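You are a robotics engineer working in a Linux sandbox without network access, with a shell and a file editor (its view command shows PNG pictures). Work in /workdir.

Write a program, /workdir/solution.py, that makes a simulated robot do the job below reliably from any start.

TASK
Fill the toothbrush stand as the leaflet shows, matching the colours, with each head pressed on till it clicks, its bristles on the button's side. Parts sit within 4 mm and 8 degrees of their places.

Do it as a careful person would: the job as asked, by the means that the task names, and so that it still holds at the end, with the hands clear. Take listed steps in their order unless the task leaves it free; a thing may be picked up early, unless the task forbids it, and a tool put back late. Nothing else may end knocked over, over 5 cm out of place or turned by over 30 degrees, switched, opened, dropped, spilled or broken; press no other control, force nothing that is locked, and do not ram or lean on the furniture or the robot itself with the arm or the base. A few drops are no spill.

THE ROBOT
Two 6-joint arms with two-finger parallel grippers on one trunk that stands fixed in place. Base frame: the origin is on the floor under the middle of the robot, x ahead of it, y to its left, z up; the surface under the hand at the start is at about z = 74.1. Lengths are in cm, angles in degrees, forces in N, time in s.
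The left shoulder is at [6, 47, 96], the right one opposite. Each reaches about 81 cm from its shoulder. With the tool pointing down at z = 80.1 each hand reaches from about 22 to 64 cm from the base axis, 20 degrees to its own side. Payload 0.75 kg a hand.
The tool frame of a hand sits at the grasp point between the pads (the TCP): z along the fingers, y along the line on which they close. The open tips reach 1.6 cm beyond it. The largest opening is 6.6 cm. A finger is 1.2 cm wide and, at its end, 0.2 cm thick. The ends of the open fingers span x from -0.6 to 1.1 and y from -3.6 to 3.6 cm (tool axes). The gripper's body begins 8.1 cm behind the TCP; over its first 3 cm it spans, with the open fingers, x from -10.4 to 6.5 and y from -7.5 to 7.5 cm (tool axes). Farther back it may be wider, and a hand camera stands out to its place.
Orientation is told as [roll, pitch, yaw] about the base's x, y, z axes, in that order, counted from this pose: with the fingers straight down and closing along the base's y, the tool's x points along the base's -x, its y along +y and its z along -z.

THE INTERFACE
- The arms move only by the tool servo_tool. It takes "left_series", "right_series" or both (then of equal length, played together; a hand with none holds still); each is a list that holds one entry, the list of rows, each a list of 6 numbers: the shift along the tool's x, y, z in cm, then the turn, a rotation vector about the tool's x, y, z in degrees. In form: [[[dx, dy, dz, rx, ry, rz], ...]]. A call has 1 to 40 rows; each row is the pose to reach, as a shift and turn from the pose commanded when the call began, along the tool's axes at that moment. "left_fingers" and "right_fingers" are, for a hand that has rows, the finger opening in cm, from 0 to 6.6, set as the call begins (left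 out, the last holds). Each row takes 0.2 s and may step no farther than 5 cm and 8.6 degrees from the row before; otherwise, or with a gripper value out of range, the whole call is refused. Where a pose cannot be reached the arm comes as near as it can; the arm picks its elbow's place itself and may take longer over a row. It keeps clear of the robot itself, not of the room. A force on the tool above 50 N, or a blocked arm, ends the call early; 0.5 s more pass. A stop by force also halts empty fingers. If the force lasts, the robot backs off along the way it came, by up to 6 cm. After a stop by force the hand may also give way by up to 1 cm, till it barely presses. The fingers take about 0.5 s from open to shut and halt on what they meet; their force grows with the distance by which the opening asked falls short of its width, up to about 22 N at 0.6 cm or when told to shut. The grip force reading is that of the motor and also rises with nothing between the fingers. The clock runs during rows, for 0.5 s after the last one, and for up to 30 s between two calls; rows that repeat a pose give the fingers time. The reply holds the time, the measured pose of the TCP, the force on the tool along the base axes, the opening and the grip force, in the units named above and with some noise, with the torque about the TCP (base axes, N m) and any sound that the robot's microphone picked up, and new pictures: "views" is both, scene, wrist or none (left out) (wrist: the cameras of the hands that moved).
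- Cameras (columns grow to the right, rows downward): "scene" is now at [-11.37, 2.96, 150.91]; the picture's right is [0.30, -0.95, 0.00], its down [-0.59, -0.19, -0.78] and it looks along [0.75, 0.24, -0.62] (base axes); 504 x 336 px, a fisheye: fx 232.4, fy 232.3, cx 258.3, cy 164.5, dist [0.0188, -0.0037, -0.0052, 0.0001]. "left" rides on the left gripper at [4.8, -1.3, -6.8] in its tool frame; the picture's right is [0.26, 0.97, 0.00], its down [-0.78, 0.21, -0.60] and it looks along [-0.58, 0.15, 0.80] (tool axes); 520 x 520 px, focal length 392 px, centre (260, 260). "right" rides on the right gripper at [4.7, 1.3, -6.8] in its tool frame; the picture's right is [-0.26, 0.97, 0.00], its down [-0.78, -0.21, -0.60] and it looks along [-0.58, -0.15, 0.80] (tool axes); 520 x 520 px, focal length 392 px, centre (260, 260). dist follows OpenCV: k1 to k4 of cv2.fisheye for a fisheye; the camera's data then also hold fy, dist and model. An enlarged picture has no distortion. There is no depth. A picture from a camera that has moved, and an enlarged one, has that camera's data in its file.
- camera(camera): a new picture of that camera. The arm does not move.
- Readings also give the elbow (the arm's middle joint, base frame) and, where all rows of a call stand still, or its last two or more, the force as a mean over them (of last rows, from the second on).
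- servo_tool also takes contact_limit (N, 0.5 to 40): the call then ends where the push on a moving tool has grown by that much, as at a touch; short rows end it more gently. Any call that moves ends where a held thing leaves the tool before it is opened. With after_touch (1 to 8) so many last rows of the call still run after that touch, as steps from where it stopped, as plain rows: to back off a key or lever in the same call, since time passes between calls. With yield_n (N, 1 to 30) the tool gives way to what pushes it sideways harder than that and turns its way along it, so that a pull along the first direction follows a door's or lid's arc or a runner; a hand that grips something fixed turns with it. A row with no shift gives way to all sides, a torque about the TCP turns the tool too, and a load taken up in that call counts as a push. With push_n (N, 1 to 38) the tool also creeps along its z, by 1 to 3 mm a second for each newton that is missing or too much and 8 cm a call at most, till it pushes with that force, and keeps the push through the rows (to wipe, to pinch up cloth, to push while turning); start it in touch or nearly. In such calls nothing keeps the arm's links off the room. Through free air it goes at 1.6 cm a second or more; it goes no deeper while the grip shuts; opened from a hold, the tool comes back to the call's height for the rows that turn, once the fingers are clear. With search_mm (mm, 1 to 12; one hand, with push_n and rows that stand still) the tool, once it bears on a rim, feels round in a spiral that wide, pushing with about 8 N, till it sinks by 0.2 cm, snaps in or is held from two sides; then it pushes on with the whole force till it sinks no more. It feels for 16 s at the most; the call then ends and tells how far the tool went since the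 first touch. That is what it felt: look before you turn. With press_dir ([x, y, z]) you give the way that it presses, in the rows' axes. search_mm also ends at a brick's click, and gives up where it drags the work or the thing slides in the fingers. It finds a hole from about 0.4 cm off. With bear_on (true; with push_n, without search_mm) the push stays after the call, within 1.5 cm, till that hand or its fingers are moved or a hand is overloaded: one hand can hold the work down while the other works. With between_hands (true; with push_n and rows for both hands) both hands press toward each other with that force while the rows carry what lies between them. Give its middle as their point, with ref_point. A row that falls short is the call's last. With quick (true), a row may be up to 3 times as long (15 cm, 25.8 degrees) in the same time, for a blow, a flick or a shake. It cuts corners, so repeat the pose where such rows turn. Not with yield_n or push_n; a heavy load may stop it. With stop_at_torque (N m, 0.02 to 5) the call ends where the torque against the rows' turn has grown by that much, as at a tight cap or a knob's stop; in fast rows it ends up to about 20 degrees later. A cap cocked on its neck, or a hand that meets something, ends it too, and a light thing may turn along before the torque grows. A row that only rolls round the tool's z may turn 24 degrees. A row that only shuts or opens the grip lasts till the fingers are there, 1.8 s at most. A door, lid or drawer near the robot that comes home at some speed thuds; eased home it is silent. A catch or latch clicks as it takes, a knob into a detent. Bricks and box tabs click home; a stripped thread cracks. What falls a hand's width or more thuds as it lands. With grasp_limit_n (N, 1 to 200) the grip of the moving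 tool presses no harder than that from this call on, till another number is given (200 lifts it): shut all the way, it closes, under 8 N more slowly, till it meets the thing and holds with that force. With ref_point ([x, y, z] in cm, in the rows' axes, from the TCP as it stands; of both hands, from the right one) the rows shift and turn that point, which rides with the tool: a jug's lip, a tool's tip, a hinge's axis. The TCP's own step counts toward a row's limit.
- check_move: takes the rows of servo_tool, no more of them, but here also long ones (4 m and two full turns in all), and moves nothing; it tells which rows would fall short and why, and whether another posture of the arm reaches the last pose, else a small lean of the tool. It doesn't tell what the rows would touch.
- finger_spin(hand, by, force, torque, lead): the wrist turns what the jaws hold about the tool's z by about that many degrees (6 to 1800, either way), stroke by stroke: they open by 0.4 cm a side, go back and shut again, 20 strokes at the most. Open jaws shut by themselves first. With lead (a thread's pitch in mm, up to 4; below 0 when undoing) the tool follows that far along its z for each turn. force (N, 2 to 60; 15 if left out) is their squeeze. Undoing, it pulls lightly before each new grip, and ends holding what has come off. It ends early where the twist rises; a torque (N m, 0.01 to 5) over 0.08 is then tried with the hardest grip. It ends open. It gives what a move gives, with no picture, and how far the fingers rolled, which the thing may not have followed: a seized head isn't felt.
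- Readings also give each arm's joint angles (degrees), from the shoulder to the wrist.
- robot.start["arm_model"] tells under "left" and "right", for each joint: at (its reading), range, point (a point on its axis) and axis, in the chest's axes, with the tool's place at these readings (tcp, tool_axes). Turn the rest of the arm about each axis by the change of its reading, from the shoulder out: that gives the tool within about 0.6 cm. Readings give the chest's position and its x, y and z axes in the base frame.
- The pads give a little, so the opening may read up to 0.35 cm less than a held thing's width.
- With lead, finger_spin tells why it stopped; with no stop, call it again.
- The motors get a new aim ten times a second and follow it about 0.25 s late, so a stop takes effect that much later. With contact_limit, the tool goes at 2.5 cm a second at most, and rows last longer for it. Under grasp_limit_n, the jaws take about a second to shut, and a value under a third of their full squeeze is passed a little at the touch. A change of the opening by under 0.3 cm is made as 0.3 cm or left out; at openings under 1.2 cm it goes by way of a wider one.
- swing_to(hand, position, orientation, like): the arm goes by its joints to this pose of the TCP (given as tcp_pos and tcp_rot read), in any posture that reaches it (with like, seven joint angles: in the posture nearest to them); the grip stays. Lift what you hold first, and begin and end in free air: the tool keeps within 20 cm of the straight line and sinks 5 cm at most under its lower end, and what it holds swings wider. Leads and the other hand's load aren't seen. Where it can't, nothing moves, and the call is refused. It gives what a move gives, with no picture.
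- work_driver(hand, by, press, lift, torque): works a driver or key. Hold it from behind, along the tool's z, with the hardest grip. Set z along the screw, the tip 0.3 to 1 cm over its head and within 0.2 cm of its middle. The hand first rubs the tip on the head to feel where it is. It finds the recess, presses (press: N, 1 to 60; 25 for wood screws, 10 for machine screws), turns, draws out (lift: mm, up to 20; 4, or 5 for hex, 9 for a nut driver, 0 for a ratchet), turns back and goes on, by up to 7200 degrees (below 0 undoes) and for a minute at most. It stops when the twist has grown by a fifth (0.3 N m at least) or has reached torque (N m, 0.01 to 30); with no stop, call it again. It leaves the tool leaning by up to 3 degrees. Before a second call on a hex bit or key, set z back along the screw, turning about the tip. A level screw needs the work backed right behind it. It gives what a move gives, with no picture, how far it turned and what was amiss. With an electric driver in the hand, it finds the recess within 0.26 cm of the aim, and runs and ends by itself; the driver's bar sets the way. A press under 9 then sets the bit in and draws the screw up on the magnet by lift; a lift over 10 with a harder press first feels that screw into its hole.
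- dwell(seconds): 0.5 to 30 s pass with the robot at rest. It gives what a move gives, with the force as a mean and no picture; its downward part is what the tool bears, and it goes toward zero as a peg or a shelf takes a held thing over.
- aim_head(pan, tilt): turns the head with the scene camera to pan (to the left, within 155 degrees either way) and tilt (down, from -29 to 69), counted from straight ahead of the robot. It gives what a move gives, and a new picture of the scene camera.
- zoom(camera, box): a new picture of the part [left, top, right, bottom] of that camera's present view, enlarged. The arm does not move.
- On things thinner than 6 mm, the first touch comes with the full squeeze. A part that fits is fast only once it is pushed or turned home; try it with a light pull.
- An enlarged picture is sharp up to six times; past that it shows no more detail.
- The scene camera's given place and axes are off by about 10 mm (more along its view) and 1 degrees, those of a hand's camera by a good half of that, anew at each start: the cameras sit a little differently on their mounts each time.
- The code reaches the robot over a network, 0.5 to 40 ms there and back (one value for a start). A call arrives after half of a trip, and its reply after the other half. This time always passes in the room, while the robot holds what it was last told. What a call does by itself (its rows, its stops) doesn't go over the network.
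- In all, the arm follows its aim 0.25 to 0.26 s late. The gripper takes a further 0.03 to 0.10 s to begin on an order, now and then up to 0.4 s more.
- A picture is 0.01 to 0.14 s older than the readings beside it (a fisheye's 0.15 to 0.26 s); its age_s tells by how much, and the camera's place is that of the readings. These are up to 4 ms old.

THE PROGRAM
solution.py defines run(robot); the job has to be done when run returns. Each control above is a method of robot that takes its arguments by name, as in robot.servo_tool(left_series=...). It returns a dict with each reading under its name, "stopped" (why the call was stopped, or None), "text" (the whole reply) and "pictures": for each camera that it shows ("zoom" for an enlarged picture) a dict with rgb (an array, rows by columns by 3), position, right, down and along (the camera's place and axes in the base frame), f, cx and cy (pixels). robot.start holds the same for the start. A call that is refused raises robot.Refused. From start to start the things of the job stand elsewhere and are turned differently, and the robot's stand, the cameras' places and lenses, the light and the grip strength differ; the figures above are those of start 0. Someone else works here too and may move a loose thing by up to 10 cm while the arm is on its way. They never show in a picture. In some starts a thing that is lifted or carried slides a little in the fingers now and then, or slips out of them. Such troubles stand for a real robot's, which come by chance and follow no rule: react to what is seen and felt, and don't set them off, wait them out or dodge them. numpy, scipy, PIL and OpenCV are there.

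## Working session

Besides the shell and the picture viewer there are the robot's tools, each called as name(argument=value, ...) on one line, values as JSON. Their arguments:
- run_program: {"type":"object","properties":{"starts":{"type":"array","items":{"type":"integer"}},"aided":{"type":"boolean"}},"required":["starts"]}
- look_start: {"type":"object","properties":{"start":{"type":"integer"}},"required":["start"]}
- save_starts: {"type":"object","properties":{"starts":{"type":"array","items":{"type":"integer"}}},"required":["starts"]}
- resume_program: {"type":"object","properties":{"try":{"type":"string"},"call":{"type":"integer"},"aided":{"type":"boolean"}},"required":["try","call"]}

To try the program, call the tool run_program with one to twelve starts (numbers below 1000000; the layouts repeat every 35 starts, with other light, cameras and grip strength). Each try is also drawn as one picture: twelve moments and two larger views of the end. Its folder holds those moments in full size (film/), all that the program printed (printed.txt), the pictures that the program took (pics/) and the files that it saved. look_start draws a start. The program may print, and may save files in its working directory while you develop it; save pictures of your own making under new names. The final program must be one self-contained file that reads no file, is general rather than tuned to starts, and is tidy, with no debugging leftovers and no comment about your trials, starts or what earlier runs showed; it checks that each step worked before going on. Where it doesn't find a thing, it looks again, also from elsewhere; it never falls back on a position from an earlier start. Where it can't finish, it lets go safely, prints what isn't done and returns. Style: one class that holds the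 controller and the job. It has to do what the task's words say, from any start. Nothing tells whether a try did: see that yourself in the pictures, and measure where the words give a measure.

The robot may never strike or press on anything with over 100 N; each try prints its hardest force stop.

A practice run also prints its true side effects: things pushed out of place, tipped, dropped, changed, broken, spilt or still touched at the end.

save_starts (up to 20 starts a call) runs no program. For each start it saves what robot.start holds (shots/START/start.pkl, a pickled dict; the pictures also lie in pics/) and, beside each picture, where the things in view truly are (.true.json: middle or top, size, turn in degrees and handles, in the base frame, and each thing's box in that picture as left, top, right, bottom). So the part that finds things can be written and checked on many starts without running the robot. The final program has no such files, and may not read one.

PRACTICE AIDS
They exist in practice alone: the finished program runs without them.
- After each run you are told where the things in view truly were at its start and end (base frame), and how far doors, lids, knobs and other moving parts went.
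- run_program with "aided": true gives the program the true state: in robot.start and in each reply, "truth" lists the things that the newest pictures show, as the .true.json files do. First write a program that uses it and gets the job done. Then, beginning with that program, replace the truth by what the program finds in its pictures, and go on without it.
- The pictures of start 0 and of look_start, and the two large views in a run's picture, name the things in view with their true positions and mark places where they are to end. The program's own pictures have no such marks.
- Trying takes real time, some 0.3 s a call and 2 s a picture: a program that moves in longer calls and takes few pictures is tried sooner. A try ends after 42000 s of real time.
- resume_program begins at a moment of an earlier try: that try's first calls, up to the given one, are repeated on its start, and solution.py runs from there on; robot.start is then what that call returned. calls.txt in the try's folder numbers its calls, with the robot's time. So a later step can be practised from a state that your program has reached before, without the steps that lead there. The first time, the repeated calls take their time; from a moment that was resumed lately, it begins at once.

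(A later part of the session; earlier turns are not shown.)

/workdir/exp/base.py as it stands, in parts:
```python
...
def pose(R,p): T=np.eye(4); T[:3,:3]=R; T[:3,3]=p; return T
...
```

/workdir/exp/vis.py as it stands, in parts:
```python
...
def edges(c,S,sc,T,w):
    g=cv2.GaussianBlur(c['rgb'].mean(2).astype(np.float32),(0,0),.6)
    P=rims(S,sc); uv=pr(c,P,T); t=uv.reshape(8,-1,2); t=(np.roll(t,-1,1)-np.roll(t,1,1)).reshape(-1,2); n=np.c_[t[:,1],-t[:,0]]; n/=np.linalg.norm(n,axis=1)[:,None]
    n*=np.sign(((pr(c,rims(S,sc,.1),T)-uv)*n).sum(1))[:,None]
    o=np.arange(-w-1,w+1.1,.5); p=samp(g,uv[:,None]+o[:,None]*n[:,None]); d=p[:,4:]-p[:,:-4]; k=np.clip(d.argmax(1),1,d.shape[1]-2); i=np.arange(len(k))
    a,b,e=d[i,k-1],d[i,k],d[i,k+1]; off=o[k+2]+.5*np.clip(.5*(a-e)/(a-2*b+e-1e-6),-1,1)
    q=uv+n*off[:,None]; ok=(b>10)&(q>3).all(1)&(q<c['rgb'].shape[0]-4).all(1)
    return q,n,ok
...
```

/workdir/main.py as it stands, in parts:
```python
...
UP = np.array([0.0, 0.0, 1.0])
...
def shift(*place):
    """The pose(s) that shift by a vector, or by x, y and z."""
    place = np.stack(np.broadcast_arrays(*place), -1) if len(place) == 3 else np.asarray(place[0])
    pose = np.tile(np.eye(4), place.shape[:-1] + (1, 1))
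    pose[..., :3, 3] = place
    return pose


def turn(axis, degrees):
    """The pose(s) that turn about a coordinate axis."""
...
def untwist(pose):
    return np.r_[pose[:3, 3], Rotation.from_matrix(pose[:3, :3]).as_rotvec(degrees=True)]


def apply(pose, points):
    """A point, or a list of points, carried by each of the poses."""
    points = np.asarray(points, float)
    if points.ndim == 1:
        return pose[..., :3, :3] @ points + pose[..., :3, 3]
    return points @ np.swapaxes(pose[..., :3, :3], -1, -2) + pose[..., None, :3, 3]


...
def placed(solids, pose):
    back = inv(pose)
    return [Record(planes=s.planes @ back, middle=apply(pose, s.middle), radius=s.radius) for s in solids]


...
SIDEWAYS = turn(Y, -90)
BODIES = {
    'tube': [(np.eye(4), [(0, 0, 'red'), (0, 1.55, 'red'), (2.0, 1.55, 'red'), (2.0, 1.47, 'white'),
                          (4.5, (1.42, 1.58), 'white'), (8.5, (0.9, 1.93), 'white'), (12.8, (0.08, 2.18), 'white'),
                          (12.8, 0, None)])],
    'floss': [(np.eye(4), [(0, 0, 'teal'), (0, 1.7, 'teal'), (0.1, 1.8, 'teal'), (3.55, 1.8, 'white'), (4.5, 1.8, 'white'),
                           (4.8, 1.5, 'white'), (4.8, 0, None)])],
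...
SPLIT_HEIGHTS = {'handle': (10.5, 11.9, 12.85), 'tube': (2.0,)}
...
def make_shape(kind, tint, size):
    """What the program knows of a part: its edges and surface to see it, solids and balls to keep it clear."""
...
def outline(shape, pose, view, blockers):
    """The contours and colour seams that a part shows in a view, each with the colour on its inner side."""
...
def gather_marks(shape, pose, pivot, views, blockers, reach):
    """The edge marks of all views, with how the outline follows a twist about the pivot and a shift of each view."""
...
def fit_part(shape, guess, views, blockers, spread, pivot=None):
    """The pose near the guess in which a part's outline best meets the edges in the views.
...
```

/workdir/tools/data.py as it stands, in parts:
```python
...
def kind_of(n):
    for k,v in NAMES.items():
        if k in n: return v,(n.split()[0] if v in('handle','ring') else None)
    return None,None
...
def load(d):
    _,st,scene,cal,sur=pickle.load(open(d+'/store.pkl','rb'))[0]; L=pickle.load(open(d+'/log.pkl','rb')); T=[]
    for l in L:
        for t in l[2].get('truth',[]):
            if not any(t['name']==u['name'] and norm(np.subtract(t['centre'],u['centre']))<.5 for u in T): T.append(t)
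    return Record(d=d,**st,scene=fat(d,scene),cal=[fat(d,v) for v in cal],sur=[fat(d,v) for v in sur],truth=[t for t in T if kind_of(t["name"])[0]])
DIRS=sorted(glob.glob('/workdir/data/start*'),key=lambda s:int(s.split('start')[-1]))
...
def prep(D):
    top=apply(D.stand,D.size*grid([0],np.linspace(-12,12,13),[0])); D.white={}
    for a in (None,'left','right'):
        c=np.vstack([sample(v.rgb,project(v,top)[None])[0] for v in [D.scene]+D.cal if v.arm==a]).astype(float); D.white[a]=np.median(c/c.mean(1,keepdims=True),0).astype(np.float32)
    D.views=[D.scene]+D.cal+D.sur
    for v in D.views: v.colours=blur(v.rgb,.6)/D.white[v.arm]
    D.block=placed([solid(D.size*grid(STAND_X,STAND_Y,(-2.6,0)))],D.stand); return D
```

View /tmp/a.png

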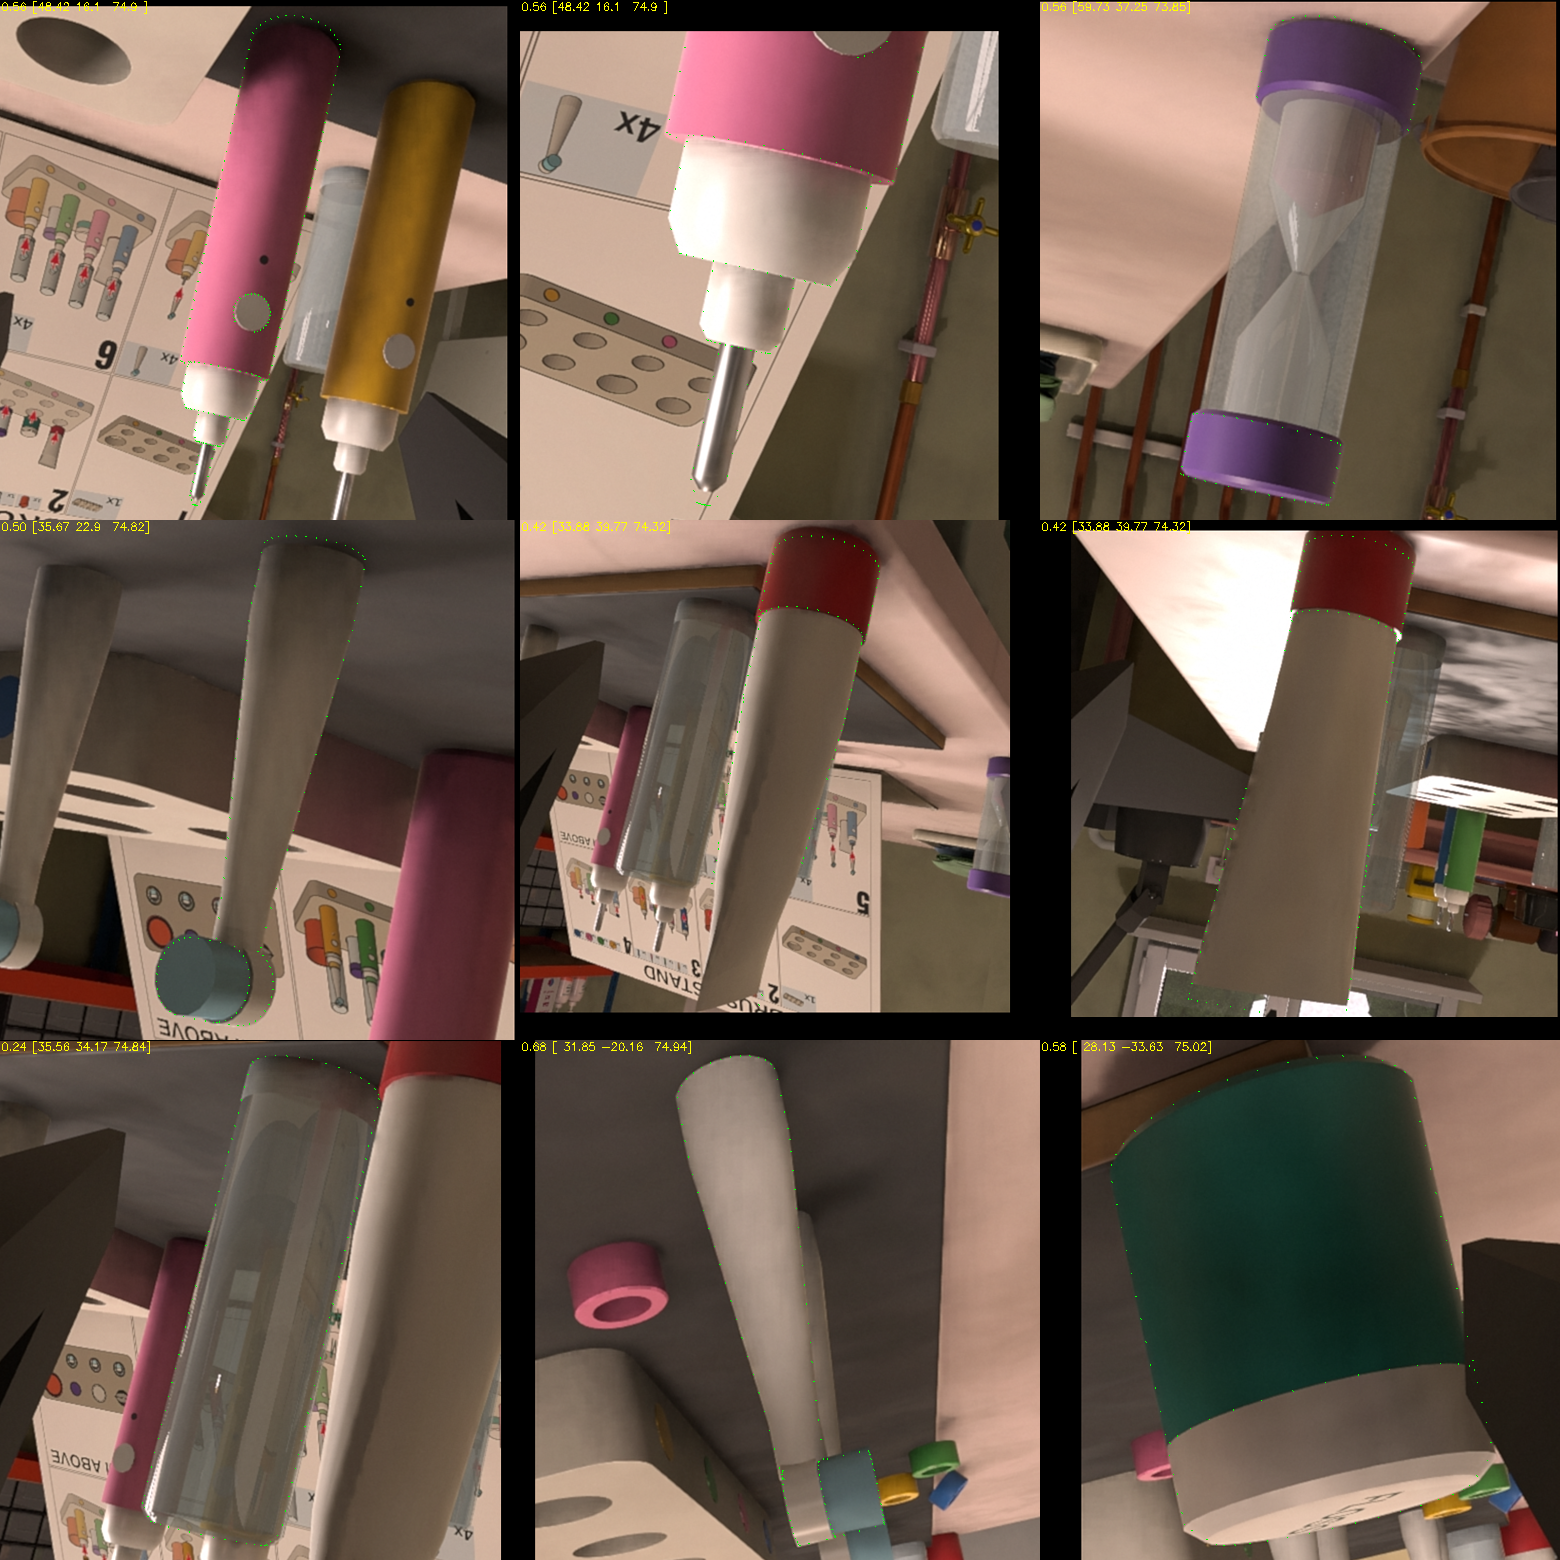

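```bash
cd /workdir && python3 - <<'EOF'
import sys; sys.path.insert(0,'/workdir/tools')
from data import *
from collections import defaultdict
R=defaultdict(list); S=[]
for d in DIRS:
    D=load(d); seen=set(); S.append(D.size)
    for t in D.truth:
        k=kind_of(t['name'])[0]
        if k not in seen: R[k].append(np.array(t['size'])/D.size); seen.add(k)
print(np.round(S,3).tolist())
for k,v in R.items(): v=np.array(v); print('%7s'%k,v[:,2],v[:,:2].max(1))
EOF
```

```text
[1.012, 1.025, 1.047, 0.97, 1.037, 1.041, 0.962, 1.041, 1.078, 0.976, 0.995, 0.928]
 handle [14.73 14.83 14.81 14.84 14.75 14.8  14.77 14.79 14.84 14.86 14.77 14.77] [2.87 2.93 2.87 2.89 2.89 2.88 2.91 2.88 2.87 2.87 2.91 2.91]
  cover [9.59 9.56 9.56 9.59 9.55 9.61 9.57 9.6  9.64 9.63 9.54 9.6 ] [2.87 2.93 2.87 2.89 2.89 2.88 2.91 2.88 2.97 2.97 2.91 2.91]
   ring [0.89 0.88 0.86 0.93 0.87 0.86 0.94 0.86 0.93 0.92 0.9  0.86] [1.78 1.76 1.82 1.75 1.83 1.83 1.77 1.82 1.76 1.84 1.81 1.83]
   tube [12.75 12.78 12.8  12.78 12.83 12.78 12.79 12.77 12.8  12.81 12.76 12.83] [4.35 4.39 4.4  4.43 4.44 4.42 4.37 4.42 4.36 4.41 4.42 4.42]
  floss [4.74 4.78 4.78 4.84 4.82 4.8  4.78 4.8  4.82 4.82 4.82 4.85] [3.66 3.61 3.63 3.71 3.66 3.65 3.64 3.65 3.71 3.69 3.62 3.67]
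  timer [8.01 8.   8.03 8.04 8.   7.97 8.01 7.97 7.97 7.99 8.04 7.98] [2.87 2.83 2.87 2.89 2.89 2.88 2.81 2.88 2.87 2.87 2.81 2.91]
    mug [7.51 7.51 7.45 7.52 7.52 7.49 7.49 7.49 7.51 7.48 7.53 7.55] [5.44 5.46 5.45 5.46 5.5  5.48 5.51 5.47 5.47 5.53 5.53 5.5 ]
   head [6.72 6.83 6.78 6.8  6.75 6.82 6.76 6.82 6.77 6.76 6.73 6.79] [1.68 1.66 1.72 1.75 1.74 1.73 1.66 1.73 1.67 1.74 1.71 1.72]
```

```bash
cd /workdir && cat > tools/dims.py <<'EOF'
import sys; sys.path.insert(0,'/workdir/tools')
from data import *
import main
I=np.eye(4)
M={
'tube':(lambda p:[(I,[(0,0,'red'),(0,p[0],'red'),(.15,p[1],'red'),(p[2],p[1],'red'),(p[2],p[3],'white'),(4.5,(p[4],p[5]),'white'),(8.5,(p[6],p[7]),'white'),(11.8,(p[8],p[9]),'white'),(p[10],(.08,p[11]),'white'),(p[10],0,None)])],[1.45,1.55,2.1,1.5,1.42,1.58,.9,1.93,.2,2.15,12.8,2.2]),
'floss':(lambda p:[(I,[(0,0,'teal'),(0,p[0],'teal'),(.15,p[1],'teal'),(p[2],p[1],'white'),(p[3],p[1],'white'),(4.8,p[4],'white'),(4.8,0,None)])],[1.7,1.82,3.55,4.5,1.5]),
'timer':(lambda p:[(I,[(0,0,'purple'),(0,p[0],'purple'),(.15,p[1],'purple'),(p[2],p[1],'purple'),(p[2],p[3],'glass'),(p[4],p[3],'purple'),(p[4],p[1],'purple'),(7.85,p[1],'purple'),(8,p[5],'purple'),(8,0,None)])],[1.35,1.42,1.1,1.28,6.9,1.35]),
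'mug':(lambda p:[(I,[(0,0,'orange'),(0,p[0],'orange'),(.15,p[1],'orange'),(2,p[2],'orange'),(4.5,p[3],'orange'),(p[6],p[4],'orange'),(p[6],p[5],'orange'),(.4,2.2,'orange'),(.4,0,None)])],[2.3,2.38,2.38,2.55,2.73,2.5,7.5]),
'handle':(lambda p:[(I,[(0,0,'tint'),(0,p[0],'tint'),(.2,p[1],'tint'),(p[2],p[1],'tint'),(p[2],p[3],'white'),(p[4],p[3],'white'),(p[4]+.35,.93,'white'),(p[4]+.35,p[5],'white'),(p[6]-.2,p[5],'white'),(p[6],.4,'white'),(p[6],p[7],'metal'),(p[8]-.2,p[7],'metal'),(p[8],.08,'metal'),(p[8],0,None)]),(shift(0,0,p[9])@SIDEWAYS,[(p[10],0,'button'),(p[10],p[11],'button'),(p[12],p[11],'button'),(p[12],0,None)])],[1.25,1.41,10.6,1.15,11.65,.5,12.95,.21,14.8,8.85,1.3,.55,1.48]),
'ring':(lambda p:[(I,[(.45,p[0],'tint'),(0,p[0],'tint'),(0,p[1],'tint'),(p[2],p[1],'tint'),(p[2],p[0],'tint'),(.45,p[0],None)])],[.57,.9,.9]),
'head':(lambda p:[(I,[(0,0,'white'),(0,p[0],'white'),(1,p[1],'white'),(4.95,p[2],'white'),(5.8,p[3],'white'),(5.8,0,None)]),(shift(0,0,p[4])@SIDEWAYS,[(p[5],0,'white'),(p[5],p[6],'white'),(p[7],p[6],'bristle'),(p[8],p[9],'bristle'),(p[8],0,None)])],[.72,.75,.36,.31,6.22,-.26,.55,.26,.95,.53]),
'cover':(lambda p:[(I,[(0,0,'clear'),(0,p[0],'clear'),(.8,p[4],'clear'),(p[2],p[1],'clear'),(9.6,p[3],'clear'),(9.6,0,None)])],[1.43,1.41,9.3,1.2,1.41]),
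}
F=pickle.load(open('/workdir/data/fits.pkl','rb')); DS=[]
for d in DIRS:
    D=prep(load(d)); D.P=[(kind_of(t['name']),make_shape(*kind_of(t['name']),D.size),f,t,n) for t,f,n,e in F[d]]; DS.append(D)
for k,(mk,p0) in M.items():
    p=np.array(p0,float)
    for it in range(3):
        H=np.eye(len(p))/.05**2*10; g=H@(np.array(p0)-p); sc=[]
        for D in DS:
            def shp(q,tint): main.BODIES[k]=mk(list(q)); main.SPLIT_HEIGHTS.update(handle=(q[2],q[4]+.35,q[6]) if k=='handle' else (),tube=(q[2],)); return make_shape(k,tint,D.size)
            base=shp(p,'blue'); dP=np.array([(shp(p+e*1e-6,'blue').edges.at-base.edges.at)/1e-6 for e in np.eye(len(p))])
            for (kk,tint),_,f,t,ns in D.P:
                if kk!=k or t['tilt']: continue
                sh=shp(p,tint); bl=[s for _,a,b,_,_ in D.P if b is not f for s in placed(a.solids,b.pose)]+D.block; V=[v for v in D.views[1:] if v.n in ns]
                hz=[u['foot_top_z'][0] for u in D.truth if 'handle' in u['name']][0]
                T=shift(*f.pose[:2,3],D.stand[2,3]-2.7*D.size-(.8*D.size if t['foot_top_z'][0]<hz-.4 else 0))@turn(Z,t['yaw']+90); sp=np.array([.15,.15,.03,.1,.1,1])
                r=fit_part(sh,T,V,bl,sp); 
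                if r.seen<1.5: continue
                sc.append(r.edges); m=gather_marks(sh,r.pose,UP*sh.height/2,V,bl,.2); J=[]
                for v in V:
                    l=outline(sh,r.pose,v,bl)
                    if len(l.points)>=4: J.append(norm(apply(inv(r.pose),l.points)[:,None]-sh.edges.at,axis=2).argmin(1))
                J=(dP[:,np.concatenate(J)]*m.follow[:,:3]).sum(2).T; w=m.merit*np.exp(-.5*(m.offset/np.hypot(m.noise,.07)[:,None])**2); o=m.offset[np.arange(len(w)),w.argmax(1)]; w=.4*w.max(1)*m.weight/m.noise**2
                A=m.follow; Hi=inv(A.T@(A*w[:,None])+np.diag(np.r_[sp,[.04]*2*len(V)]**-2.)); C=J.T@(A*w[:,None]); x0=np.r_[untwist(inv(T)@r.pose),[0]*2*len(V)]/np.r_[sp,[.04]*2*len(V)]**2
                H+=J.T@(J*w[:,None])-C@Hi@C.T; g+=J.T@(o*w)-C@Hi@(A.T@(o*w)-x0)
        p+=1.3*np.linalg.solve(H,g)
    print(k,len(sc),np.mean(sc).round(3),np.array(p0),'\n      ',p)
EOF
sed -i 's/p=np.array(p0,float)/p=np.array(p0,float)+1e-3*np.arange(1,len(p0)+1)/7/' tools/dims.py; python3 tools/dims.py
```

```text
tube 12 0.56 [ 1.45  1.55  2.1   1.5   1.42  1.58  0.9   1.93  0.2   2.15 12.8   2.2 ] 
       [ 1.51  1.56  2.22  1.43  1.46  1.58  0.97  1.9   0.2   2.15 12.8   2.21]
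floss 11 0.526 [1.7  1.82 3.55 4.5  1.5 ] 
       [1.73 1.82 3.55 4.54 1.53]
timer 12 0.694 [1.35 1.42 1.1  1.28 6.9  1.35] 
       [1.35 1.42 1.1  1.28 6.89 1.33]
mug 10 0.598 [2.3  2.38 2.38 2.55 2.73 2.5  7.5 ] 
       [2.3  2.37 2.37 2.53 2.76 2.51 7.51]
handle 48 0.633 [ 1.25  1.41 10.6   1.15 11.65  0.5  12.95  0.21 14.8   8.85  1.3   0.55  1.48] 
       [ 1.26  1.44 10.64  1.17 11.68  0.52 12.98  0.2  14.81  8.82  1.4   0.52  1.49]
ring 47 0.605 [0.57 0.9  0.9 ] 
       [0.57 0.87 0.92]
head 35 0.554 [ 0.72  0.75  0.36  0.31  6.22 -0.26  0.55  0.26  0.95  0.53] 
       [ 0.73  0.74  0.37  0.35  6.24 -0.31  0.56  0.21  0.95  0.53]
cover 44 0.543 [1.43 1.41 9.3  1.2  1.41] 
       [1.47 1.45 9.3  1.25 1.4 ]sed: -e expression #1, char 74: unknown option to 's'
```

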